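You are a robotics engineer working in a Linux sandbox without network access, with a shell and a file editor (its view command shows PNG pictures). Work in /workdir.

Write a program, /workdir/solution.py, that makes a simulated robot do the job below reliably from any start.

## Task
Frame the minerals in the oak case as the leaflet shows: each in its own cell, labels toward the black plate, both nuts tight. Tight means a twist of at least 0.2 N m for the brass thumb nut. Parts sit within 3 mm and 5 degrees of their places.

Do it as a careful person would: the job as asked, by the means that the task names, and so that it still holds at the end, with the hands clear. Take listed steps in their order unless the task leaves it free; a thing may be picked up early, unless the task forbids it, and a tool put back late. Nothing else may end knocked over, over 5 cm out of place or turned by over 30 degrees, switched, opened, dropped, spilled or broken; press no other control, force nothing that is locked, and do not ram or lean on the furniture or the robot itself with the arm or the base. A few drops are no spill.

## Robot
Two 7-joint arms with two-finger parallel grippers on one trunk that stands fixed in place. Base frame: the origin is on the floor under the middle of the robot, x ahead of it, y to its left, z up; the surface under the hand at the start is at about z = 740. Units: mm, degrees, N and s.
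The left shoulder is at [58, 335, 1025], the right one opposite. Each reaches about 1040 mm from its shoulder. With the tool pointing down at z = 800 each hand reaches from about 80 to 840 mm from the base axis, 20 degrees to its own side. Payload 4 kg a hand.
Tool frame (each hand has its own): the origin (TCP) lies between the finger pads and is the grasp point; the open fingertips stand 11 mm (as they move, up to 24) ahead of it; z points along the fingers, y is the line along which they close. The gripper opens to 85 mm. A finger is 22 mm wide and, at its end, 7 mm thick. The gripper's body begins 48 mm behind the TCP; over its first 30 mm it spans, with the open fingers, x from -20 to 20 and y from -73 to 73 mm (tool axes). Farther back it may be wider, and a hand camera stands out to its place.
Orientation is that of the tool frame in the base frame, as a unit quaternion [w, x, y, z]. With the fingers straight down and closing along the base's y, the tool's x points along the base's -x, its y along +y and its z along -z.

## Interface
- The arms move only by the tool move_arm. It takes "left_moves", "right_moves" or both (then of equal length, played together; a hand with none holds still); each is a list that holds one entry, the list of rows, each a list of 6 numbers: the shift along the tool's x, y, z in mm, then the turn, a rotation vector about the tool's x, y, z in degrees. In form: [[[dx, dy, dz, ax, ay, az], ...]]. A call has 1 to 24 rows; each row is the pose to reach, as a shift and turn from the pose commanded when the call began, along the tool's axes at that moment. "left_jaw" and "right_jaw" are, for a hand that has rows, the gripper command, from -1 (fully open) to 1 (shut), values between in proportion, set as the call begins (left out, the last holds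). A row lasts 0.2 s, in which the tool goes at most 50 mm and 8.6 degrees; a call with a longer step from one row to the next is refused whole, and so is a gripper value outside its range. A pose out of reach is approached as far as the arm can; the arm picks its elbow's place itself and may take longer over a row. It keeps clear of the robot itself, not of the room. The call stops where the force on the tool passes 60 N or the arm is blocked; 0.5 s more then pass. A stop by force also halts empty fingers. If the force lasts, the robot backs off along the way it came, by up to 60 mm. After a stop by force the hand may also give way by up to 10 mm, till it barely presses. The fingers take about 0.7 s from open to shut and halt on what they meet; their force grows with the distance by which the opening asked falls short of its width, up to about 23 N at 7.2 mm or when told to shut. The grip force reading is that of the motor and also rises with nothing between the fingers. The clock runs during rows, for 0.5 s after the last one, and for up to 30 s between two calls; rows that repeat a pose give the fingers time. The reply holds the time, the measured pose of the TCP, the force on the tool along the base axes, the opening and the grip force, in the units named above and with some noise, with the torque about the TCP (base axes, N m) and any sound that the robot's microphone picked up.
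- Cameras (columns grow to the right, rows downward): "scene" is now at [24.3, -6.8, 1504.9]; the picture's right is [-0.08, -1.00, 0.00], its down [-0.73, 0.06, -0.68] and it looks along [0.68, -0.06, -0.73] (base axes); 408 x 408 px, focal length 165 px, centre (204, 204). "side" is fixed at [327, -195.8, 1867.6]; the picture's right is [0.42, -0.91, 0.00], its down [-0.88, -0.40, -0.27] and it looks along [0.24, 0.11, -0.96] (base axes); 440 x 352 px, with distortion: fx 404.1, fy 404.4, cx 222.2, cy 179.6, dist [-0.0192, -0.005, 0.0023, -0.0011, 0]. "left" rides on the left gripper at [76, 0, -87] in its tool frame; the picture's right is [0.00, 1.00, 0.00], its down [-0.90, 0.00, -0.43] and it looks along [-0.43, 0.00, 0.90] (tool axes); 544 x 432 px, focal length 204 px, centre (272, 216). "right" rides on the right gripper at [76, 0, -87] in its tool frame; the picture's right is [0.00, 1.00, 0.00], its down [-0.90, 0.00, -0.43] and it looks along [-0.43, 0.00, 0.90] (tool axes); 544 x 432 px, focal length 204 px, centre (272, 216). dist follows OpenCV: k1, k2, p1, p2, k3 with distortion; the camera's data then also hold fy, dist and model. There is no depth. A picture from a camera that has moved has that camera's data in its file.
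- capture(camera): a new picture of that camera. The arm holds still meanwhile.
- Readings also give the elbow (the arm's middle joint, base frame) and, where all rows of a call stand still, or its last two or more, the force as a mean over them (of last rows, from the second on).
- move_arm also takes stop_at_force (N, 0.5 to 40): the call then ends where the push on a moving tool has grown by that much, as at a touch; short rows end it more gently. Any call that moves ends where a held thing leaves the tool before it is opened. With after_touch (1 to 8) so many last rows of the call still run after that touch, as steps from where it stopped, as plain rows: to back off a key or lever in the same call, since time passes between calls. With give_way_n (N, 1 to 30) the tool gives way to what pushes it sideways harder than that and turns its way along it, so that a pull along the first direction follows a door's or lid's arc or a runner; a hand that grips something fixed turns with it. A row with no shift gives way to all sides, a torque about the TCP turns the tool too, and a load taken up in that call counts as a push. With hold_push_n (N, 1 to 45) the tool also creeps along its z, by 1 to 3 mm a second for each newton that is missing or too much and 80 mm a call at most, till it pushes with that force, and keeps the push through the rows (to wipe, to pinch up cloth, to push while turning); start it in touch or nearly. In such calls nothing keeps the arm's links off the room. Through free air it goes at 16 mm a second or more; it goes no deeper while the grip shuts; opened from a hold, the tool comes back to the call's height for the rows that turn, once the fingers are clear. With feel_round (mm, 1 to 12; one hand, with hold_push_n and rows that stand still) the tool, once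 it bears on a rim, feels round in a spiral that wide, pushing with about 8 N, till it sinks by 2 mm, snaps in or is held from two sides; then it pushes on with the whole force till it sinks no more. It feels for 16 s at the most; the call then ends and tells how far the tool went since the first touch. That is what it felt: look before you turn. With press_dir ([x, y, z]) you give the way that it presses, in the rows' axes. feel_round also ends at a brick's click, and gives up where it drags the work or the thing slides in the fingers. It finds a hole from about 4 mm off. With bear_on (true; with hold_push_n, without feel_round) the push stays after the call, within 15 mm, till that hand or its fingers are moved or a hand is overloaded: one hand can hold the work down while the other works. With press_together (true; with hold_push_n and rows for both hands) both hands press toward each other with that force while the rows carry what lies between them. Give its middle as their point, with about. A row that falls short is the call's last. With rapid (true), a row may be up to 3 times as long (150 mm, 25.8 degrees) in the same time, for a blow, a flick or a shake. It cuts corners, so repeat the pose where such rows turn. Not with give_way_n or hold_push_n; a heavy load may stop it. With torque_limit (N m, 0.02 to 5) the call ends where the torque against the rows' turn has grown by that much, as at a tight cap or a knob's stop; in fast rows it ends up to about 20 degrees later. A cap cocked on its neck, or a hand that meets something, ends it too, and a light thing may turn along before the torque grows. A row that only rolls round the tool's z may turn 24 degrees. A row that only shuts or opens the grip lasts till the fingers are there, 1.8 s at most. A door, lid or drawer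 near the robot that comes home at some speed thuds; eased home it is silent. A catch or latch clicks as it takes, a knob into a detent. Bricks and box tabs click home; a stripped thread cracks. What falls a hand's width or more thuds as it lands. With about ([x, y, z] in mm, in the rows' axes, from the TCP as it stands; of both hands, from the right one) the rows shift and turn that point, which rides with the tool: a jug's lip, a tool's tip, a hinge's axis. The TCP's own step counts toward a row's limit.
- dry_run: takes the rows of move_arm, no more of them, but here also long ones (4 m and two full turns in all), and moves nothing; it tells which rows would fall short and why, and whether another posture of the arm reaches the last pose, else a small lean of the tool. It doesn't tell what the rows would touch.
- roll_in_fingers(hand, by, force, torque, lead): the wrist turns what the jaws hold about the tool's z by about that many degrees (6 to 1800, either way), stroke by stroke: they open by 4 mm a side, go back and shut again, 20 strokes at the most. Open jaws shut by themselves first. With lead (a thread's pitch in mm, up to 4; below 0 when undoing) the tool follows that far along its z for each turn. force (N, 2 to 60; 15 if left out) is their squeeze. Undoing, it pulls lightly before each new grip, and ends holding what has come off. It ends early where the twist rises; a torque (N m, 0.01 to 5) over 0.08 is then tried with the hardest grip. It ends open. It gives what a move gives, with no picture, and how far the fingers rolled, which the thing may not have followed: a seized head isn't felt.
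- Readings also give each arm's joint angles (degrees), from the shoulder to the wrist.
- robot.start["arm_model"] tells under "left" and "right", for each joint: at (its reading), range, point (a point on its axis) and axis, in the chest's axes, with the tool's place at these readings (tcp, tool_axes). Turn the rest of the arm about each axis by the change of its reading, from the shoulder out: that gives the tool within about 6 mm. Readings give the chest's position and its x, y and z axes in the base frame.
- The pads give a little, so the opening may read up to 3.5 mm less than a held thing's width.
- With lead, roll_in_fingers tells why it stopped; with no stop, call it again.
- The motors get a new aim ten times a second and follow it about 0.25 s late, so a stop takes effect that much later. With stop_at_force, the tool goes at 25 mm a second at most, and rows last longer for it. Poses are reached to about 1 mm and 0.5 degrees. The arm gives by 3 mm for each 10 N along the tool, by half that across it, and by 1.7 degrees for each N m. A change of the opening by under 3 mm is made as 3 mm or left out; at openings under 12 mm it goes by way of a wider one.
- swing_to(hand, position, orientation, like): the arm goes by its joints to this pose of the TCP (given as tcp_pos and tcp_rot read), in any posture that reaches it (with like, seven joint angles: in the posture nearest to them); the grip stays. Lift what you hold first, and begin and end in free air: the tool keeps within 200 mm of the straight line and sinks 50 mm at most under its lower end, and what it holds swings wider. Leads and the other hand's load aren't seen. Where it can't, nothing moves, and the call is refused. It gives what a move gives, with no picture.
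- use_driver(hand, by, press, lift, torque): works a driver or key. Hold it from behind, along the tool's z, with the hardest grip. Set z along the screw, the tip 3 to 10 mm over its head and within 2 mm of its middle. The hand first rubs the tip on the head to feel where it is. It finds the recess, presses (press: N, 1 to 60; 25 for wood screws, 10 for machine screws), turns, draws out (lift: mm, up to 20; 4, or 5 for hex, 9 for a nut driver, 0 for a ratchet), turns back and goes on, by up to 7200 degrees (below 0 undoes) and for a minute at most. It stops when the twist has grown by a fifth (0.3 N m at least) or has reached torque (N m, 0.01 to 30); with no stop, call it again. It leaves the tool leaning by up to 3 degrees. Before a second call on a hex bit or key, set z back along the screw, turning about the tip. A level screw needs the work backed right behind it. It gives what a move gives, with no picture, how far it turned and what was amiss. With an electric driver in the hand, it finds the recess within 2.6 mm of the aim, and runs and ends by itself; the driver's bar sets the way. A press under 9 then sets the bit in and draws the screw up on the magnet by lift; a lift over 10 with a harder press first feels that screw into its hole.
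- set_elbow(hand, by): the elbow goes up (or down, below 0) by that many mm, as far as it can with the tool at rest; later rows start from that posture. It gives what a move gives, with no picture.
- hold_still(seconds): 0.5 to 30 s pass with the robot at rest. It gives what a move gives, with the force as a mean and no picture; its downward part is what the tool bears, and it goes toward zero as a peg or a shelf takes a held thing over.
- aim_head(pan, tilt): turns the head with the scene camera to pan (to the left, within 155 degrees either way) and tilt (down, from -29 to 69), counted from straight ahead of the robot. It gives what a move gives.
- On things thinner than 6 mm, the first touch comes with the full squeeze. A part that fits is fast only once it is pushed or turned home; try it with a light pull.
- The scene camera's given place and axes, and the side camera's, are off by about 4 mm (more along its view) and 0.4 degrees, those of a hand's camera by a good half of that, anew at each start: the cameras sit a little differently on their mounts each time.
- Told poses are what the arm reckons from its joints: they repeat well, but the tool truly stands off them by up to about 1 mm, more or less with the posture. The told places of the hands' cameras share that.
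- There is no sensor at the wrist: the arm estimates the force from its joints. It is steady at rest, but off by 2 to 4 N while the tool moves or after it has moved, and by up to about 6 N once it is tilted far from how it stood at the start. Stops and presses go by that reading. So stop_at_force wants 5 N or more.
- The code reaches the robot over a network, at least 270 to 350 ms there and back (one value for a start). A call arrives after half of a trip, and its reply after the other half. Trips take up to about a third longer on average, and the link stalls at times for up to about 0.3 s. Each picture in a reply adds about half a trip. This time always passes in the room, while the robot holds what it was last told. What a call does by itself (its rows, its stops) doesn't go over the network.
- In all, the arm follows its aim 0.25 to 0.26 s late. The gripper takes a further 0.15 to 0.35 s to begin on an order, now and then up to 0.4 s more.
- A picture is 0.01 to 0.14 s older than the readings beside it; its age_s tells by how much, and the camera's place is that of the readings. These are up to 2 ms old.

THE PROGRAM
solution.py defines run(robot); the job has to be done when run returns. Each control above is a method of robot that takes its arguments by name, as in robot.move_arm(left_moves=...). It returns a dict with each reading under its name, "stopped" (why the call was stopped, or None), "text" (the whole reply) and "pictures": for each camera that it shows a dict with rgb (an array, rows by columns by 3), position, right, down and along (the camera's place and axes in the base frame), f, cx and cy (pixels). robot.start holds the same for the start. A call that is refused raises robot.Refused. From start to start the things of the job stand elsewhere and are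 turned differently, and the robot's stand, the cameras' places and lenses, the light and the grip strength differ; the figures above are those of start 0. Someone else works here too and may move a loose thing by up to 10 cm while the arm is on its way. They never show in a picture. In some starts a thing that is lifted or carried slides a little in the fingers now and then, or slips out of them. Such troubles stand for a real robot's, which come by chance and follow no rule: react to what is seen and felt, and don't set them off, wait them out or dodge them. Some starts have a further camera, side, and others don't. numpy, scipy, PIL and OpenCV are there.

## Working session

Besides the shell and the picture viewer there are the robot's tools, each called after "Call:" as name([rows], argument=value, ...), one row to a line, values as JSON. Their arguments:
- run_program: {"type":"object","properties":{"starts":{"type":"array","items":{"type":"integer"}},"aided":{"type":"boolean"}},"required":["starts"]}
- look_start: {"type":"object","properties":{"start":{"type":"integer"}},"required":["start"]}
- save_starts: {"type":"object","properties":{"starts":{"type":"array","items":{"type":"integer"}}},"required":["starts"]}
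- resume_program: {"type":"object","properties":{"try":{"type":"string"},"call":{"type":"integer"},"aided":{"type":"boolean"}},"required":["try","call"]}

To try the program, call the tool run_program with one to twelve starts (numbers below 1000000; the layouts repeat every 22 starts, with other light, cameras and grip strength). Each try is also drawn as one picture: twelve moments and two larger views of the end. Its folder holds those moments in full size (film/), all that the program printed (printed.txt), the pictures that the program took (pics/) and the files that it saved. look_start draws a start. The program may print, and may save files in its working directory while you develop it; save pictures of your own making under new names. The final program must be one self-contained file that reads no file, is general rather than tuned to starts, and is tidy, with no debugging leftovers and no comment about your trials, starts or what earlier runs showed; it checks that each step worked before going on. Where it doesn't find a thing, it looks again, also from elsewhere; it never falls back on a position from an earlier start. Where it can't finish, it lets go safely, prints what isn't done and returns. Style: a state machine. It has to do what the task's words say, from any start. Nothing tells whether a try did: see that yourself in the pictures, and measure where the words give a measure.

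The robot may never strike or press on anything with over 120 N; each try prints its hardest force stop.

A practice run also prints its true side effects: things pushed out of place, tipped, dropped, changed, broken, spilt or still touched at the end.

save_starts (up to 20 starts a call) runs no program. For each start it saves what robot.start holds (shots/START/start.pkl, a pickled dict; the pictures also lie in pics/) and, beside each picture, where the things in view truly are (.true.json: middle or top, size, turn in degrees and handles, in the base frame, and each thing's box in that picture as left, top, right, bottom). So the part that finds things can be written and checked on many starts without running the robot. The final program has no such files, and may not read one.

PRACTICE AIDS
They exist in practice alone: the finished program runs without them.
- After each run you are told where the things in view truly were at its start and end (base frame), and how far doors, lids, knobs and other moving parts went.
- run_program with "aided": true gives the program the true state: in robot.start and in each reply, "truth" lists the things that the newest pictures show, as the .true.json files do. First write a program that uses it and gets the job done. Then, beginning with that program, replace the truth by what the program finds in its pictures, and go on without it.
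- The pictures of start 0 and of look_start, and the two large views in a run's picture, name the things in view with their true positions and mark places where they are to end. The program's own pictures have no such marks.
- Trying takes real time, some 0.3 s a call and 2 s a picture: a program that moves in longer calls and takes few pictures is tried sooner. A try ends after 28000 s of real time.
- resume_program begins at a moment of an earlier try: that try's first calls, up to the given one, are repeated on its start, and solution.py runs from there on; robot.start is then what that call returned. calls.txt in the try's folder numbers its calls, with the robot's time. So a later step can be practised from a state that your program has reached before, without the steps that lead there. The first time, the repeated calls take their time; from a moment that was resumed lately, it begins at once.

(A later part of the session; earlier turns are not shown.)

```bash
cd /workdir; cat tfind.py; echo ------; cat tplan.py; echo ------; cat dev.py; echo -----; cat truth.py; echo ----; sed -n 500,570p runs/014_start2/solution.py
```

```text
exec(open('dev.py').read())
import time,sys
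def sets():
    for d in sorted(glob.glob('runs/027_*')):
        L=ld(d+'/log.pkl'); T=L[-1]['truth']; V=[logview(g) for g in L if g['tag']=='look']
        yield d[-3:],V,T
KINDS0=[('oak spec',CASE,180,1),('glazed',FRONT,180,1),('long',LONG_DIVIDER,180,1),('short',SHORT_DIVIDER,180,3),('specimen',TILE,360,8),('brass',NUT,1,2)]
KINDS=[KINDS0[int(i)] for i in sys.argv[1:]] or KINDS0
def tr(T,n): return [pose(t['centre'][0],t['centre'][1],749,rz=t['yaw']+90) for t in T if n in t['name'] and (n!='specimen' or 'oak' not in t['name'])]
if __name__=='__main__':
  for s,V,T in sets():
    V=[V[i] for i in eval(os.environ.get('VI','range(8)'))]; print(s,end='')
    for n,shape,per,cnt in KINDS:
        t0=time.time(); G=guesses(V,shape,749,per,cnt+12); t1=time.time(); out=[]
        for sc,P in G:
            Q,sh=fit(V,shape,P,(3,3,0,0,0,3*(per>1)),(3,1.5))
            ok=any(norm(Q[:2,3]-U[:2,3])<3 and (per==1 or abs(wrap(yaw_of(Q)-yaw_of(U),per))<3) for U in tr(T,n))
            b=agreement(V,shape.beyond,Q) if shape.beyond else 0; out.append((sh-b/2+sc/2,f"{'*' if ok else ''}{sc*100:.0f}/{sh*100:.0f}"+(f'/{b*100:.0f}' if shape.beyond else '')))
        print('  ',n[:5],*[o[1] for o in sorted(out)[::-1][:cnt+4]],f'{t1-t0:.1f}s {time.time()-t1:.1f}s')
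------
exec(open('dev.py').read()); exec(open('src/f_plan.py').read())
from truth import truth
import sys,time,types
names=['amethyst','pyrite','malachite','rose','jasper','lapis','calcite','obsidian']
for s in (map(int,sys.argv[1:]) if sys.argv[1:] else range(22)):
    T=truth(s); st=ld(f'shots/{s}/start.pkl'); t0=time.time()
    arms=[Arm(types.SimpleNamespace(start=st),x) for x in ('left','right')]
    get=lambda n:[pose(t['centre'][0],t['centre'][1],749,rz=t['yaw']+90) for t in T if t['name'].startswith(n)]
    C=get('oak spec')[0]
    parts=[[LONG,get('long')[0],pose(z=FLOOR)]]+[[SHORT,P,pose(y=y,z=FLOOR,rz=90)] for P,y in zip(sorted(get('short'),key=lambda P:P[1,3]),SLOT_YS)]
    parts+=[[SPECIMEN,get(n)[0],pose(31 if i<4 else -31,93-62*(i%4),FLOOR)] for i,n in enumerate(names)]
    parts+=[[GLAZED,get('glazed')[0],pose(z=RIM)]]+[[THUMB_NUT,P,pose(y=y,z=60)] for P,y in zip(get('brass'),(136,-136))]
    out=[]; area=cv2.convexHull(np.float32([p[1][:2,3] for p in parts]))[:,0]; fixed=[(p[1],[((-18,-100 if p[0] is LONG else -50,0),(18,100 if p[0] is LONG else 50,7))]) for p in parts[:4]]
    for p in parts:
        k=p[0]; obs=[(C,CASE.boxes)]+[(q[1],q[0].shape.boxes) for q in parts if q is not p]
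        G=k.grips[:1] if k is THUMB_NUT else k.grips
        def d(pl):
            H=pl.grip.hand; tipp=apply(H,(0,0,fingertip(k.width)))
            pitch=np.degrees(np.arcsin(H[2,0])); turn=yaw_of(pl.place@H)-yaw_of(C)
            sl=min(pl.arm.chain.slack(pl.start@pl.grip.tilt@H),pl.arm.chain.slack(raised(pl.place@H,60)))
            return f"{pl.arm.side[0].upper()}{turn:.0f}/{pitch:.0f}"+(f"y{tipp[1]:.0f}" if abs(tipp[1])>1 else '')+(f't{abs(np.degrees(pl.grip.tilt[0,2])):.0f}' if abs(pl.grip.tilt[0,2])>.01 else '')+(f"s{sl:.0f}" if sl<30 else '')
        pl=best_plan(arms,k,G,p[1],C@p[2],749,obs)
        if pl: out.append(d(pl))
        else:
            best=None
            sp=free_spots(area,749,obs+fixed+[(C,[((-74,-148,0),(74,148,46))])])
            for x,y in sp:
                S=pose(x,y,749,rz=yaw_of(C))
                b=best_plan(arms,k,G,S,C@p[2],749,obs); a=b and best_plan(arms,k,k.grips,p[1],S,749,obs)
                if a and (best is None or a.cost+b.cost<best[0]): best=(a.cost+b.cost,a,b,S)
            out.append(f'[{len(sp)} {d(best[1])} {apply(inv(C),best[3][:3,3])[:2].round()} {d(best[2])}]' if best else 'NONE%d'%len(sp))
        p[1]=C@p[2]
    print(s,' '.join(out).replace('-0','0'),round(time.time()-t0,1))
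------
import pickle,glob,json,os
from PIL import Image
for _f in ('a_base.py','b_edges.py','c_parts.py','d_arm.py','e_find.py'):
    if os.path.exists('src/'+_f): exec(compile(open('src/'+_f).read(),_f,'exec'))
campose=camera_pose
a=np.radians(25.48)
NOM=np.eye(4); NOM[:3,:3]=np.c_[[0,1,0],[-np.cos(a),0,-np.sin(a)],[-np.sin(a),0,np.cos(a)]]
NOMS={'left':pose(75.2,.7,-88.1)@NOM,'right':pose(75.0,.4,-87.0)@NOM}
def mkview(p,side,w=85.1,fix=np.zeros(6)):
    v=View(p,campose(p)@inv(NOMS[side]),NOMS[side]@pose(*fix),w); v.side=side; return v
def logview(g,mount=None):
    v=View(dict(rgb=g['rgb'],f=204.3,cx=272,cy=216),g['tool'],g['mount'] if mount is None else mount,g['w']); v.side=g['side']; return v
def loadpic(f):
    p=json.load(open(f[:-4]+'.json')); p['rgb']=np.array(Image.open(f).convert('RGB')); return p
def draw(view,items,s=3,crop=None):
    im=cv2.resize(view.rgb,None,fx=s,fy=s,interpolation=cv2.INTER_CUBIC).clip(0,255).astype(np.uint8)
    for m,T in items:
        if not len(m.points): continue
        r=m.misses(T); uv=view.project(apply(T,m.points))
        for q,e in zip(uv,r):
            cv2.circle(im,tuple(np.round(((q+.5)*s-.5)*8).astype(int)),8,(0,255,0) if abs(e)<.7 else (255,0,0),-1,cv2.LINE_AA,3)
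    if crop: im=im[crop[1]*s:crop[3]*s,crop[0]*s:crop[2]*s]
    return im
def sheet(ims,cols,out='v/a.png'):
    h=max(i.shape[0] for i in ims); w=max(i.shape[1] for i in ims)
    W=np.zeros((h*((len(ims)+cols-1)//cols),w*cols,3),np.uint8)
    for k,i in enumerate(ims): W[h*(k//cols):h*(k//cols)+i.shape[0],w*(k%cols):w*(k%cols)+i.shape[1]]=i
    cv2.imwrite(out,W[...,::-1])
def ld(f): return pickle.load(open(f,'rb'))
np.set_printoptions(suppress=True,precision=2,linewidth=200)
-----
import json,glob
def truth(s):
    T=[]
    for f in sorted(glob.glob(f'shots/{s}/pics/*.true.json')):
        for t in json.load(open(f))['things']:
            if not any(u['name']==t['name'] and u['centre']==t['centre'] for u in T): T.append(t)
    return T
----
    return robot,st
def hand_div(side,off,pitch,roll=0,tip=6):
    tip+=11*np.sin(np.radians(abs(pitch)))
    return pose(y=off,z=tip)@pose(rz=90*side)@pose(ry=-pitch)@pose(z=8)@pose(rx=roll)@pose(z=-8)@DOWN@pose(z=-fingertip(4))
def up(T,h): return pose(z=h)@T
def pick_div(a,P,shape,H,roll_H=None):
    G=H if roll_H is None else roll_H
    a.swing(up(P@G,110)); a.jaws(22); say(a,'over')
    v=shot(a,'div'); P,sh=fit([v],shape,P,(3,3,0,0,0,2)); print('fit1',six(P),sh)
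    a.move(up(P@G,35),rest=2); say(a,'near')
    v=shot(a,'div'); P,sh=fit([v],shape,P,(1,1,0,0,0,.5),(3,1.5)); print('fit2',six(P),sh)
    a.move(P@G,step=8,rest=1,stop_at_force=10); say(a,'down')
    a.jaws(0); say(a,'shut'); shot(a,'shut')
    a.move(up(a.tool,6),step=2,rest=1); say(a,'lift6')
    a.move(up(a.tool,25),step=5,rest=2); say(a,'lift')
    v=shot(a,'held'); Q,sh=fit([v],shape,v.tool@inv(H),(.7,2,2,2,.3,.5)); held=inv(v.tool)@Q; print('held',six(H@held),sh)
    return held
def servo(a,C,shape,held,goal,h,n=3):
    for i in range(n):
        v=shot(a,'servo')
        Q,s1=fit([v],shape,v.tool@held,(.4,1,.7,.7,.1,.2),(3,1.5)); held=inv(v.tool)@Q
        C,s2=fit([v],CASE,C,(1,1,.4,0,0,.3),(3,1.5),[(Q,shape.boxes)])
        e=six(inv(C@up(goal,h))@Q); print('servo',e,round(s1,2),round(s2,2),six(C))
        if abs(e[:2]).max()<.2 and abs(e[5])<.06: break
        a.move(C@up(goal,h)@inv(held),rest=3); say(a,'corr')
    return C,held
STATE=b'gASVPCEAAAAAAABLPn2UKIwBTJSMA2FybZR9lCiMBXJvYm90lE6MBHNpZGWUjARsZWZ0lIwFY2hhaW6UfZQojAJhdJSMFm51bXB5Ll9jb3JlLm11bHRpYXJyYXmUjAxfcmVjb25zdHJ1Y3SUk5SMBW51bXB5lIwHbmRhcnJheZSTlEsAhZRDAWKUh5RSlChLAUsHhZRoDYwFZHR5cGWUk5SMAmY4lImIh5RSlChLA4wBPJROTk5K/////0r/////SwB0lGKJQzikcD0K16PAP8P1KFyP4kBAmpmZmZn5QkDsUbgehWtSQFyPwvUoXDTAcT0K16PQU0AAAAAAAOhhwJR0lGKMBmxpbWl0c5RoDGgPSwCFlGgRh5RSlChLAUsHSwKGlGgZiUNwAAAAAADgZcAAAAAAAOBlQAAAAAAAgF/AAAAAAACAX0AAAAAAAOBlwAAAAAAA4GVAAAAAAAAAAEAAAAAAACBiQAAAAAAA4GXAAAAAAADgZUAAAAAAAEBdwAAAAAAAQF1AAAAAAADgZcAAAAAAAOBlQJR0lGKMBnBvaW50c5RoDGgPSwCFlGgRh5RSlChLAUsHSwOGlGgZiUOop5VYIgYRTkCCWtBq5590QAEAAAAABIxAq78x1BcRTkB7gS/RTfZ0QJqZmZmZA5BAVJ8V80okZkBZGWp+t1d1QDQzMzMzv5JAvGzE5ryTckAkmj6AuQJ1QAAAAAAAcpVAEKDx3bkIfUClNI2SDlx8QDQzMzMzzZRAzU4G35wfgUB9nSbOjx+AQAAAAAAAfpRAp8ZLz5wfgUChasBnKR2AQAAAAAAA4JFAlHSUYowEYXhlc5RoDGgPSwCFlGgRh5RSlChLAUsHSwOGlGgZiUOoAAAAAAAAAAAAAAAAAAAAAAAAAAAAAPC/Qno5xiapYz+FV9H1+f/vPwAAAAAAAAAALp+ZXCvJ4T85mFQdyTVWvy8BjDsYmuo/dWZlYSZM4L9bpuPzIkbpP6Zhn7DF39U/Lde4pL8s6T9+ntuLPtPiP3nl5hKI8se/DHaLV6Ap479WxxHzxKDpPwAAAAAAAAAAuvwlv3+pQ7+czOHD4DU6v9PiaXT//++/lHSUYowEdG9vbJRoDGgPSwCFlGgRh5RSlChLAUsESwSGlGgZiUOAaNnSG///77+zV1dVB/FGv4Xe7cknqEO/CQt/AtAegUD0C4/1A+9Gv/UHhlH//+8/rllRE+c5Or8DmP5sKR2AQC0k3wmBqkM/6WV2IdsyOr8452l0///vvwEAAAAAUI9AAAAAAAAAAAAAAAAAAAAAAAAAAAAAAAAAAAAAAAAA8D+UdJRijAhzaG91bGRlcpRoDGgPSwCFlGgRh5RSlChLAUsDhZRoGYlDGKu/MdQXEU5Ae4Ev0U32dECamZmZmQOQQJR0lGKMBXdyaXN0lGgMaA9LAIWU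aBGHlFKUKEsBSwOFlGgZiUMYACAVU/PjtT8AwNw9iI3GP3BnbGgAWHPAlHSUYowGbGVuZ3RolGgKjAZzY2FsYXKUk5RoFowCZjiUiYiHlFKUKEsDaBpOTk5K/////0r/////SwB0lGJDCPKe5+b6+YZAlIaUUpR1aDNoDGgPSwCFlGgRh5RSlChLAUsESwSGlGhNiUOAMhd+/5jvwj8BcAkei57vv4KF/JuFhKU/zczMzMzsg0BN1dxmsGjuv5ZeRIlpr8O//GXw1FNU0b8zMzMzM1NfQHoL+AJyidE/AGBrPS56Hz+wMmj3dMbuvzMzMzMz74lAAAAAAAAAAAAAAAAAAAAAAAAAAAAAAAAAAAAAAAAA8D+UdJRijAZqb2ludHOUaAxoD0sAhZRoEYeUUpQoSwFLB4WUaE2JQzjNzMzMzMwmQGZmZmZmZkhAmpmZmZmZ8b8AAAAAAMBSQGZmZmZm5jHAZmZmZmbmSUDNzMzMzOxTQJR0lGKMBWZvcmNllGgMaA9LAIWUaBGHlFKUKEsBSwOFlGhNiUMYAAAAAAAA4L+amZmZmZm5vwAAAAAAAOC/lHSUYowHb3BlbmluZ5RHQA8zMzMzMzOMB3N0b3BwZWSUTowEdGV4dJRYbAMAAHRpbWU6IDEzMy4yCmxlZnRfdGNwX3BvczogWzYzNy42LCAxMjUuMywgODI5LjldCmxlZnRfdGNwX3JvdDogWzAuMDksIDAuNzUyLCAtMC42NDQsIDAuMTA1XQpsZWZ0X2Z0X2ZvcmNlOiBbLTAuNSwgLTAuMSwgLTAuNV0KbGVmdF9tZWFuIGZvcmNlOiBbLTAuNTQsIDAuMDIsIC0wLjU1XQpsZWZ0X2Z0X3RvcnF1ZTogWy0wLjA2LCAtMC4yMywgLTAuMDddCmxlZnRfZ3JpcHBlcl93aWR0aDogMy45CmxlZnRfZmluZ2VyX2ZvcmNlOiAxOC4xCmxlZnRfam9pbnQgYW5nbGVzOiBbMTEuNCwgNDguOCwgLTEuMSwgNzUuMCwgLTE3LjksIDUxLjgsIDc5LjddCmxlZnRfZWxib3c6IFszNzEuMSwgMjczLjAsIDEzMDIuMl0KcmlnaHRfdGNwX3BvczogWzM1MC4xLCAtMzgwLjEsIDEwMjkuOF0KcmlnaHRfdGNwX3JvdDogWzAuMDAxLCAxLjAsIDAuMDAyLCAwLjAwMV0KcmlnaHRfZnRfZm9yY2U6IFstMS4xLCAtMS45LCAxLjddCnJpZ2h0X21lYW4gZm9yY2U6IFstMS4xLCAtMS45LCAxLjczXQpyaWdodF9mdF90b3JxdWU6IFswLjUyLCAtMC4zMywgLTAuMDJdCnJpZ2h0X2dyaXBwZXJfd2lkdGg6IDg1LjEKcmlnaHRfZmluZ2VyX2ZvcmNlOiAwLjAKcmlnaHRfam9pbnQgYW5nbGVzOiBbLTguOCwgLTAuMywgMS4yLCAxMTAuMSwgMC4xLCA3MC4xLCAxMC4xXQpyaWdodF9lbGJvdzogWzU3LjIsIC0zMzUuMSwgMTQ0Ni4xXQpsZWZ0IGpvaW50cyBhbGxvdyBhIHR1cm4gYWJvdXQgdGhlIHRvb2wncyB6IG9mOiBbMTQwLjAsIC0yODAuMF0KY2hlc3QgcG9zaXRpb246IFswLjEsIC0wLjAsIDEwMjQuOV0KY2hlc3QgYXhlczogW1sxLjAsIDAuMCwgMC4wXSwgWzAuMCwgMS4wLCAwLjBdLCBbMC4wLCAwLjAsIDEuMF1dCmhlYWQgcGFuLCB0aWx0OiBbOS41LCAzOC4zXZSMCnRvbGRfbW91bnSUaAxoD0sAhZRoEYeUUpQoSwFLBEsEhpRoGYlDgP6LLCnHqTU/UzB1qZzj7L+DukOXo4bbv5iZmZmZ2VJAVu+z3f//7z8xSJu5HGQ3P/6pFu/NUPQ+AAAAAAAA4D9G7/Zt/NMhP7+mo4Cjhtu/1+LVyZzj7D84MzMzM/NVwAAAAAAAAAAAAAAAAAAAAAAAAAAAAAAAAAAAAAAAAPA/lHSUYowFbW91bnSUaAxoD0sAhZRoEYeUUpQoSwFLBEsEhpRoGYlDgEPCSKAwoGa/DiS4hlzi7L+IUO5Mvovbv/PbMpuXIFNAWfS8uPP/7z/uqpF6cJlav9zcLJUxrWi/Y54zNpZz/D94MMcEsoxgP4pKYqDWi9u/zSjV2Fri7D/u6Cx7pn5VwAAAAAAAAAAAAAAAAAAAAAAAAAAAAAAAAAAAAAAAAPA/lHSUYnWGlIwBUpRoAn2UKGgETmgFjAVyaWdodJRoB32UKGgJaAxoD0sAhZRoEYeUUpQoSwFLB4WUaBmJQzhcj8L1KDxEQOF6FK5HITBAexSuR+F6CsAfhetRuG5TQGZmZmZmZu4/XI/C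9SiMVUApXI/C9QhhQJR0lGJoHmgMaA9LAIWUaBGHlFKUKEsBSwdLAoaUaBmJQ3AAAAAAAOBlwAAAAAAA4GVAAAAAAACAX8AAAAAAAIBfQAAAAAAA4GXAAAAAAADgZUAAAAAAAAAAQAAAAAAAIGJAAAAAAADgZcAAAAAAAOBlQAAAAAAAQF3AAAAAAABAXUAAAAAAAOBlwAAAAAAA4GVAlHSUYmglaAxoD0sAhZRoEYeUUpQoSwFLB0sDhpRoGYlDqHeGOHKTCE5AOM+5kRigdMABAAAAAASMQCynvgKGyE9Az1BOmrPhdMCamZmZmQOQQBY65qHfClxAjHP16C3QcsAAAAAAACyTQJYabaGSBWNAAVB8Sz4ocMDNzMzMzFSWQPtiVA4Go3JAG8iwMrWOW8CamZmZmR2WQH1OTtbwZ3dAOhju08qEQsA0MzMzMwGWQAJgG6O9ZHdAAWwoLMqEQsCamZmZmWOTQJR0lGJoLGgMaA9LAIWUaBGHlFKUKEsBSwdLA4aUaBmJQ6gAAAAAAAAAAAAAAAAAAAAAAAAAAAAA8D9WI0MW8MPkvwyw7UPzWOg/AAAAAAAAAABt0Ac+HwzLv8wqXvMUE8e/7R7h7Ki97r+7zHS+2xTmvwvmxvaiJ+c/UQg2rWpikD8v934JbhXnvz8/aVLzDua//fMpYskZsT8TnZza5Bvmv7h6FFBeIuc/co0lkypiQL9M/Kb3KhtwPvtWT/MpqUM/vP5cn///7z+UdJRiaDNoDGgPSwCFlGgRh5RSlChLAUsESwSGlGgZiUOAmz/X5///77+pfbbsKakzPzpqseQqG4C+PwWfmL1kd0AGCoEAKqkzP5E+NIf//+8/Xw1q6SmpQ7/tJfT4lpFCwLc8vdgqG3C+ib5c7impQ7/p/lyf///vvzQzMzMzK5FAAAAAAAAAAAAAAAAAAAAAAAAAAAAAAAAAAAAAAAAA8D+UdJRiaDpoDGgPSwCFlGgRh5RSlChLAUsDhZRoGYlDGCynvgKGyE9Az1BOmrPhdMCamZmZmQOQQJR0lGJoQWgMaA9LAIWUaBGHlFKUKEsBSwOFlGgZiUMYAOAako2Zyb8Abv4I0O21v4TPggQAWHPAlHSUYmhIaEpoTUMIVLBQbQP6hkCUhpRSlHVoM2gMaA9LAIWUaBGHlFKUKEsBSwRLBIaUaE2JQ4AptlIH6//vP5O/joMuYHA/6qoz2qpqYD+amZmZmeF1QE+30D9gZHA/KbZSB+v/779WySvp41lgv5qZmZmZwXfA+Msr6eNZYD9MqDPaqmpgPw98h5z3/++/MzMzMzMXkEAAAAAAAAAAAAAAAAAAAAAAAAAAAAAAAAAAAAAAAADwP5R0lGJoWGgMaA9LAIWUaBGHlFKUKEsBSweFlGhNiUM4mpmZmZmZIcAzMzMzMzPTvzMzMzMzM/M/ZmZmZmaGW0CamZmZmZm5P2ZmZmZmhlFAMzMzMzMzJECUdJRiaF9oDGgPSwCFlGgRh5RSlChLAUsDhZRoTYlDGM3MzMzMzOy/ZmZmZmZm9r/NzMzMzMz0P5R0lGJoZkdAVUZmZmZmZmhnTmhoWN8CAAB0aW1lOiA5OS4xCmxlZnRfdGNwX3BvczogWzM0OS42LCAzNzkuOSwgMTAyOS44XQpsZWZ0X3RjcF9yb3Q6IFswLjAwMSwgMS4wLCAwLjAsIC0wLjAwMV0KbGVmdF9mdF9mb3JjZTogWy0wLjcsIDAuNSwgMC44XQpsZWZ0X2Z0X3RvcnF1ZTogWy0wLjAxLCAtMC4wMiwgLTAuMjNdCmxlZnRfZ3JpcHBlcl93aWR0aDogODUuMQpsZWZ0X2Zpbmdlcl9mb3JjZTogMC4xCmxlZnRfam9pbnQgYW5nbGVzOiBbLTYuMywgLTAuMywgMy44LCAxMTAuMCwgMC4wLCA3MC40LCAxMC4xXQpsZWZ0X2VsYm93OiBbNTcuOSwgMzM1LjAsIDE0NDYuMV0KcmlnaHRfdGNwX3BvczogWzM1MC4xLCAtMzgwLjEsIDEwMjkuOF0KcmlnaHRfdGNwX3JvdDogWzAuMDAxLCAxLjAsIDAuMDAyLCAwLjAwMV0KcmlnaHRfZnRfZm9yY2U6IFstMC45LCAtMS40LCAxLjNdCnJpZ2h0X2Z0X3RvcnF1ZTogWzAuNCwgLTAuMjgsIC0wLjAxXQpyaWdodF9ncmlwcGVyX3dpZHRoOiA4NS4xCnJpZ2h0X2Zpbmdlcl9mb3JjZTogMC4xCnJpZ2h0X2pvaW50IGFuZ2xlczogWy04LjgsIC0wLjMsIDEuMiwgMTEwLjEsIDAuMSwgNzAuMSwgMTAuMV0KcmlnaHRfZWxib3c6IFs1Ny4yLCAtMzM1LjEsIDE0NDYuMV0KY2hlc3QgcG9z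aXRpb246IFswLjEsIC0wLjAsIDEwMjQuOV0KY2hlc3QgYXhlczogW1sxLjAsIDAuMDAwMSwgMC4wXSwgWy0wLjAwMDEsIDEuMCwgMC4wXSwgWzAuMCwgMC4wLCAxLjBdXQpoZWFkIHBhbiwgdGlsdDogWzkuNSwgMzguM12UaGpoDGgPSwCFlGgRh5RSlChLAUsESwSGlGgZiUOAr1LeVKvmPr/9eDrAkOHsv82OGdM4j9u/YGZmZmbGUkDnPM63///vP5R4opS9yzW/eWtuOOkTOr8AMzMzMzPTPwM2/u0GTSw/p55hXjmP278PhULTkOHsP5CZmZmZuVXAAAAAAAAAAAAAAAAAAAAAAAAAAAAAAAAAAAAAAAAA8D+UdJRiaHFoDGgPSwCFlGgRh5RSlChLAUsESwSGlGgZiUOAJhXYrZY4bD/WIvpb+NXsvyyTkTdnv9u/xNfYSQ7JUkDdjIgy3v/vP+HLIlI1zVI/7aaKKqTGdj82k1C5SFL2P4yCzE9nfHK/jm5fQJq/278UyJIw4tXsPwAoEqyrmlTAAAAAAAAAAAAAAAAAAAAAAAAAAAAAAAAAAAAAAAAA8D+UdJRidYaUjAFDlGgMaA9LAIWUaBGHlFKUKEsBSwRLBIaUaBmJQ4Dztj8miJjvPwcW7bKOR8S/AAAAAAAAAAAXOR7IxAGEQAcW7bKOR8Q/8rY/JoiY7z8AAAAAAAAAAL3vlXJkyltAAAAAAAAAAAAAAAAAAAAAAP7//////+8/VUkzYPxhh0AAAAAAAAAAAAAAAAAAAAAAAAAAAAAAAAAAAAAAAADwP5R0lGKMBGhlbGSUaAxoD0sAhZRoEYeUUpQoSwFLBEsEhpRoTYlDgE+DGu2b5Gu//X6oHoHL7r8yanNbg2XRP8AgNBDYdhRAeODxJ/P/77/53Eu4SaVsP8y523M0LyO/AMB11RCpy78w169fzIdKv/aFCXd+ZdG/KkqIuo3L7r/A/wCzQZlBQAAAAAAAAAAAAAAAAAAAAAAAAAAAAAAAAAAAAAAAAPA/lHSUYowCQ3KUaAxoD0sAhZRoEYeUUpQoSwFLBEsEhpRoGYlDgFF3IRYCmu8/wowg454ixL8AAAAAAAAAACVsMReTBIRAwowg454ixD9RdyEWAprvPwAAAAAAAAAAaCNMzTqzW0AAAAAAAAAAAAAAAAAAAAAAAAAAAAAA8D+UJZA35WaHQAAAAAAAAAAAAAAAAAAAAAAAAAAAAAAAAAAAAAAAAPA/lHSUYowGdGhpbmdzlH2UKIwSb2FrIHNwZWNpbWVuIGNhc2UwlGgMaA9LAIWUaBGHlFKUKEsBSwRLBIaUaBmJQ4Bc5C+UJJvvP3VTqGcLBsS/AAAAAAAAAAAAAAAAAAiEQHVTqGcLBsQ/XOQvlCSb7z8AAAAAAAAAAAAAAAAAwFtAAAAAAAAAAAAAAAAAAAAAAAAAAAAAAPA/AAAAAABoh0AAAAAAAAAAAAAAAAAAAAAAAAAAAAAAAAAAAAAAAADwP5R0lGKMDWxvbmcgZGl2aWRlcjGUaAxoD0sAhZRoEYeUUpQoSwFLBEsEhpRoGYlDgFzkL5Qkm+8/dVOoZwsGxL8AAAAAAAAAAAAAAAAA4IdAdVOoZwsGxD9c5C+UJJvvPwAAAAAAAAAAAAAAAABgYEAAAAAAAAAAAAAAAAAAAAAAAAAAAAAA8D8AAAAAAGiHQAAAAAAAAAAAAAAAAAAAAAAAAAAAAAAAAAAAAAAAAPA/lHSUYowOc2hvcnQgZGl2aWRlcjKUaAxoD0sAhZRoEYeUUpQoSwFLBEsEhpRoGYlDgFzkL5Qkm+8/dVOoZwsGxL8AAAAAAAAAAAAAAAAAyIhAdVOoZwsGxD9c5C+UJJvvPwAAAAAAAAAAAAAAAACQckAAAAAAAAAAAAAAAAAAAAAAAAAAAAAA8D8AAAAAAGiHQAAAAAAAAAAAAAAAAAAAAAAAAAAAAAAAAAAAAAAAAPA/lHSUYowOc2hvcnQgZGl2aWRlcjOUaAxoD0sAhZRoEYeUUpQoSwFLBEsEhpRoGYlDgFzkL5Qkm+8/dVOoZwsGxL8AAAAAAAAAAAAAAAAAkIlAdVOoZwsGxD9c5C+UJJvvPwAAAAAAAAAAAAAAAABgYUAAAAAAAAAAAAAAAAAAAAAAAAAAAAAA8D8AAAAAAGiHQAAAAAAAAAAAAAAAAAAAAAAAAAAAAAAAAAAAAAAAAPA/lHSUYowOc2hvcnQgZGl2aWRlcjSUaAxoD0sAhZRoEYeUUpQoSwFLBEsEhpRoGYlDgFzkL5Qkm+8/dVOoZwsGxL8AAAAAAAAAAAAAAAAAWIpAdVOoZwsGxD9c5C+UJJvvPwAAAAAAAAAAAAAAAAAAM8AAAAAAAAAAAAAAAAAAAAAAAAAA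AAAA8D8AAAAAAGiHQAAAAAAAAAAAAAAAAAAAAAAAAAAAAAAAAAAAAAAAAPA/lHSUYowSYW1ldGh5c3Qgc3BlY2ltZW41lGgMaA9LAIWUaBGHlFKUKEsBSwRLBIaUaBmJQ4B/AHoy/EzvP/VYQqzZnMq/AAAAAAAAAAAAAAAAAMiCQPVYQqzZnMo/fwB6MvxM7z8AAAAAAAAAAAAAAAAA8H9AAAAAAAAAAAAAAAAAAAAAAP///////+8/AAAAAABoh0AAAAAAAAAAAAAAAAAAAAAAAAAAAAAAAAAAAAAAAADwP5R0lGKMEHB5cml0ZSBzcGVjaW1lbjaUaAxoD0sAhZRoEYeUUpQoSwFLBEsEhpRoGYlDgKMVGLTT4O8/A4HCuNZPtr8AAAAAAAAAAAAAAAAA6IBAA4HCuNZPtj+jFRi00+DvPwAAAAAAAAAAAAAAAAAwdEAAAAAAAAAAAAAAAAAAAAAAAQAAAAAA8D8AAAAAAGiHQAAAAAAAAAAAAAAAAAAAAAAAAAAAAAAAAAAAAAAAAPA/lHSUYowTbWFsYWNoaXRlIHNwZWNpbWVuN5RoDGgPSwCFlGgRh5RSlChLAUsESwSGlGgZiUOAw7Y4aX1p7z9PYnbdbWzIvwAAAAAAAAAAAAAAAADohUBPYnbdbWzIP8O2OGl9ae8/AAAAAAAAAAAAAAAAAGB7QAAAAAAAAAAAAAAAAAAAAAABAAAAAADwPwAAAAAAaIdAAAAAAAAAAAAAAAAAAAAAAAAAAAAAAAAAAAAAAAAA8D+UdJRijBVyb3NlIHF1YXJ0eiBzcGVjaW1lbjiUaAxoD0sAhZRoEYeUUpQoSwFLBEsEhpRoGYlDgCW6eZ+pDO8/HLnk8kv3zr8AAAAAAAAAAAAAAAAAEIBAHLnk8kv3zj8lunmfqQzvPwAAAAAAAAAAAAAAAAAQf0AAAAAAAAAAAAAAAAAAAAAA////////7z8AAAAAAGiHQAAAAAAAAAAAAAAAAAAAAAAAAAAAAAAAAAAAAAAAAPA/lHSUYowQamFzcGVyIHNwZWNpbWVuOZRoDGgPSwCFlGgRh5RSlChLAUsESwSGlGgZiUOAiz6iJfDC7z/TYk9M1DK/vwAAAAAAAAAAAAAAAACgg0DTYk9M1DK/P4s+oiXwwu8/AAAAAAAAAAAAAAAAABB1QAAAAAAAAAAAAAAAAAAAAAD////////vPwAAAAAAaIdAAAAAAAAAAAAAAAAAAAAAAAAAAAAAAAAAAAAAAAAA8D+UdJRijBBsYXBpcyBzcGVjaW1lbjEwlGgMaA9LAIWUaBGHlFKUKEsBSwRLBIaUaBmJQ4AOh04hCi7vP3XGzTYyy8y/AAAAAAAAAAAAAAAAAFiGQHXGzTYyy8w/DodOIQou7z8AAAAAAAAAAAAAAAAA8HVAAAAAAAAAAAAAAAAAAAAAAAAAAAAAAPA/AAAAAABoh0AAAAAAAAAAAAAAAAAAAAAAAAAAAAAAAAAAAAAAAADwP5R0lGKMEmNhbGNpdGUgc3BlY2ltZW4xMZRoDGgPSwCFlGgRh5RSlChLAUsESwSGlGgZiUOA9/9wcQvs7z8oUWptj9uxvwAAAAAAAAAAAAAAAAB4gEAoUWptj9uxP/f/cHEL7O8/AAAAAAAAAAAAAAAAAKB5QAAAAAAAAAAAAAAAAAAAAAAAAAAAAADwPwAAAAAAaIdAAAAAAAAAAAAAAAAAAAAAAAAAAAAAAAAAAAAAAAAA8D+UdJRijBNvYnNpZGlhbiBzcGVjaW1lbjEylGgMaA9LAIWUaBGHlFKUKEsBSwRLBIaUaBmJQ4AYHIGMi4PvP4lzC34aOsa/AAAAAAAAAAAAAAAAADCDQIlzC34aOsY/GByBjIuD7z8AAAAAAAAAAAAAAAAAgHpAAAAAAAAAAAAAAAAAAAAAAAAAAAAAAPA/AAAAAABoh0AAAAAAAAAAAAAAAAAAAAAAAAAAAAAAAAAAAAAAAADwP5R0lGKMEmdsYXplZCBvYWsgZnJvbnQxM5RoDGgPSwCFlGgRh5RSlChLAUsESwSGlGgZiUOAdlOoZwsGxL9c5C+UJJvvvwAAAAAAAAAAAAAAAACQh0Bc5C+UJJvvP3ZTqGcLBsS/AAAAAAAAAAAAAAAAAIBrwAAAAAAAAAAAAAAAAAAAAAAAAAAAAADwPwAAAAAAaIdAAAAAAAAAAAAAAAAAAAAAAAAAAAAAAAAAAAAAAAAA8D+UdJRijBFicmFzcyB0aHVtYiBudXQxNJRoDGgPSwCFlGgRh5RSlChLAUsESwSGlGgZiUOAXOQvlCSb7z91U6hnCwbEvwAAAAAAAAAAAAAAAAAAhEB1U6hnCwbEP1zkL5Qkm+8/AAAAAAAAAAAAAAAAAMBawAAAAAAAAAAAAAAA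AAAAAAAAAAAAAADwPwAAAAAAaIdAAAAAAAAAAAAAAAAAAAAAAAAAAAAAAAAAAAAAAAAA8D+UdJRijBFicmFzcyB0aHVtYiBudXQxNZRoDGgPSwCFlGgRh5RSlChLAUsESwSGlGgZiUOAXOQvlCSb7z91U6hnCwbEvwAAAAAAAAAAAAAAAABQhkB1U6hnCwbEP1zkL5Qkm+8/AAAAAAAAAAAAAAAAAMBXwAAAAAAAAAAAAAAAAAAAAAAAAAAAAADwPwAAAAAAaIdAAAAAAAAAAAAAAAAAAAAAAAAAAAAAAAAAAAAAAAAA8D+UdJRidXWGlC4='
def run(robot):
    robot,st=restore(robot); L,R,C,held=st['L'],st['R'],st['C'],st['held']; L.read(robot.start); R.read(robot.start)
    a=L; goal=pose(z=FLOOR); shape=LONG_DIVIDER
    def meas(tag):
        nonlocal C,held
        v=shot(a,tag)
        Q,s1=fit([v],shape,v.tool@held,(.4,1,1,2,.1,.2),(3,1.5)); h=inv(v.tool)@Q; d=six(inv(held)@h); held=h
        C,s2=fit([v],CASE,C,(1,1,.4,0,0,.3),(3,1.5),[(Q,shape.boxes)])
        print('  ',tag,six(inv(C@goal)@Q),'slid',d,'C',six(C)[[0,1,5]],a.force,bool(a.stopped))
    for dx,dy,dyaw in ((.5,0,0),(.9,0,0),(1.4,0,0),(0,0,.5),(0,2,0)):
        print(dx,dy,dyaw)
        t=C@up(goal,42)@pose(dx,dy,rz=dyaw)@inv(held); a.move(up(t,5)); a.move(t,rest=3); meas('hover')
        a.move(up(a.tool,-7),step=2,stop_at_force=5); meas('down')
        if a.stopped and dy==0:
            w=[]
            for i in range(16):
                k=np.sin(2*np.pi*(i+1)/8); j=np.sin(2*np.pi*(i+1)/16)
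                P=a.tool@held
                w.append(six(inv(a.tool)@P@pose(x=1.5*k,z=-2-.1*i,rz=.6*j)@inv(held)))
            a.play(w); meas('wiggle')
        a.move(up(a.tool,12),step=4)
    savelog()
```

View /workdir/start0/pics/000_side.png

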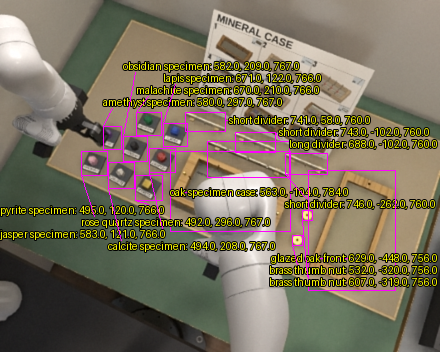

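View /workdir/start0/pics/000_scene.png

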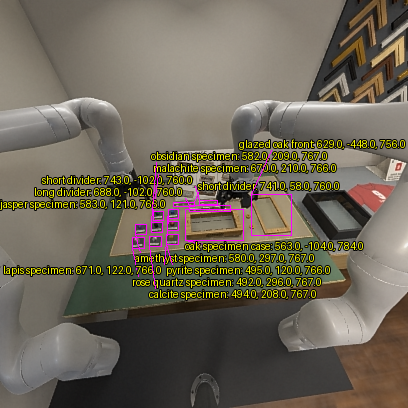

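```bash
cd /workdir; for f in x2.py x3.py x4.py; do echo "=== $f"; cut -c1-260 $f; done; ls runs | tail -30
```

```text
=== x2.py
def run(robot):
    robot,st=restore(robot); L,R,C=st['L'],st['R'],st['Cl']; L.read(robot.start); R.read(robot.start)
    P=st['things']['long divider1']
    H=hand_div(-1,8,15)
    print(L.chain.slack(P@H))
    held=pick_div(L,P,LONG_DIVIDER,H)
    goal=pose(z=FLOOR)
    L.move(up(L.tool,45)); L.swing(C@up(goal,70)@inv(held)); say(L,'over')
    L.move(C@up(goal,43)@inv(held),rest=3); say(L,'hover')
    C,held=servo(L,C,LONG_DIVIDER,held,goal,43,4)
    keep('hover',robot,L=L,R=R,C=C,held=held,Cr=st['Cr'],things=st['things'])
    for d in (8,16,21):
        L.move(up(L.tool,-d),step=3,stop_at_force=6); say(L,'down'); print('  at',six(inv(C@goal)@L.tool@held))
        shot(L,'in')
        if L.stopped: break
    L.jaws(14); say(L,'open'); L.move(up(L.tool,60),step=10,rest=2); v=shot(L,'after')
    C,s2=fit([v],CASE,C,(1,1,.4,0,0,.3)); Q,s1=fit([v],LONG_DIVIDER,C@goal,(1,1,3,1,0,.5),blockers=[(C,CASE.boxes)]); print('after',six(C),six(inv(C@goal)@Q),s1,s2)
    keep('long',robot,L=L,R=R,C=C,Cr=st['Cr'],things=st['things'])
    savelog()
=== x3.py
def run(robot):
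    robot,st=restore(robot); L,R,C,S=st['L'],st['R'],st['C'],st['S']; L.read(robot.r.hold_still(seconds=.5)); robot.n+=1; R.read(robot.r.hold_still(seconds=.5)); robot.n+=1
    a=R; H=pose(z=3)@DOWN@pose(z=-fingertip(26)); held=inv(H)@pose(x=.4)
    settle(a,up(S,3)@inv(held),held[None,:3,3],.3); say(a,'hover')
    a.move(up(a.tool,-12),step=1.5,stop_at_force=5); say(a,'touch'); print(six(inv(S)@a.tool@held)); shot(a,'touch')
    keep('s2k',robot,L=L,R=R,C=C,things=st['things'],held=held,S=S)
    a.play(np.zeros((3,6)),hold_push_n=8,feel_round=3); say(a,'feel'); print(six(inv(S)@a.tool@held)); shot(a,'felt')
    keep('s2l',robot,L=L,R=R,C=C,things=st['things'],held=held,S=S)
    for i in range(3):
        a.play([[0,0,0,0,0,15*(k+1)] for k in range(10)],hold_push_n=5,torque_limit=.15); say(a,'turn'); print(six(inv(S)@a.tool@held)); break
    for i in range(4):
        a.read(robot.roll_in_fingers(hand='right',by=720,force=15,torque=.3,lead=1.0)); say(a,'roll'); print(six(inv(S)@a.tool@held)); shot(a,'rolled')
    savelog()
=== x4.py
def run(robot):
    robot,st=restore(robot); L,R,C=st['L'],st['R'],st['Cr']; R.read(robot.hold_still(seconds=.5))
    a=R
    def w(tag): print(tag,robot.last['time'],six(inv(S)@a.tool@held), robot.last['right_ft_torque'][2],a.opening,(a.stopped or '')[:90],[l for l in a.text.split('\n') if 'rolled' in l or 'sound' in l])
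    def tr():
        shot(a); print('      ',[(t['name'][:5],t['centre'],t['yaw']) for t in robot.last['truth'] if t['name'][:5] in('brass','oak s') and t['centre'][2]>780])
    P=st['things']['brass thumb nut14']; H=pose(z=5)@DOWN@pose(z=-fingertip(26))
    for k in range(3):
        a.jaws(45); a.swing(up(P@H,110)); v=shot(a,'nut'); P,sh=fit([v],NUT,P,(3,3,0,0,0,0))
        a.move(up(P@H,30),rest=3); v=shot(a,'nut'); P,sh=fit([v],NUT,P,(1,1,0,0,0,0))
        a.move(P@H,step=8,rest=1,stop_at_force=10); a.jaws(0)
        a.move(up(a.tool,100),step=10,rest=2); say(a,'lift'); v=shot(a,'held'); N,sh=fit([v],NUT,v.tool@inv(H),(1,1,0,0,0,0)); held=inv(v.tool)@N; print('held',six(H@held),sh)
        if a.opening>20: break
    S=C@pose(y=-STUD_Y,z=STUD_TOP)
    a.swing(up(S,40)@inv(held)); a.move(up(S,25)@inv(held),rest=3); v=shot(a,'stud')
    C,s=fit([v],CASE,C,(1,1,.4,0,0,.3),(3,1.5)); print(six(C),s); S=C@pose(y=-STUD_Y,z=STUD_TOP)
    for off in ((-.5,-.3),(-1.5,0),(0,-1.5),(0,1),(1,0)):
        settle(a,up(S@pose(*off),4)@inv(held),held[None,:3,3],.3,4)
        a.move(up(a.tool,-12),step=1.5,stop_at_force=5); w('   touch')
        if six(inv(S)@a.tool@held)[2]<-3: break
        a.move(up(S@pose(*off),6)@inv(held),step=3)
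    tr(); print([t for t in robot.last['truth'] if t['name'][:5]=='brass'][0])
    for i in range(6):
        a.read(robot.roll_in_fingers(hand='right',by=1800,force=15,torque=.05,lead=1.0)); w('roll'); tr()
        if a.stopped: break
    for tq in (.1,.15,.2,.25,.35,.5,.5,.8,.8):
        a.read(robot.roll_in_fingers(hand='right',by=180,force=15,torque=tq,lead=1.0)); w('roll %g'%tq); tr()
    a.move(up(a.tool,40))
    savelog()
006_start3
006_start5
007_start5
008_start2
009_start2
010_start2
011_start2
012_start2
013_start2
014_start2
015_start2
016_start2
017_start2
018_start2
019_start2
020_start2
021_start2
022_start2
023_start2
024_start2
025_start2
026_start2
027_start110
027_start112
027_start118
027_start119
027_start120
027_start123
027_start128
027_start131
```

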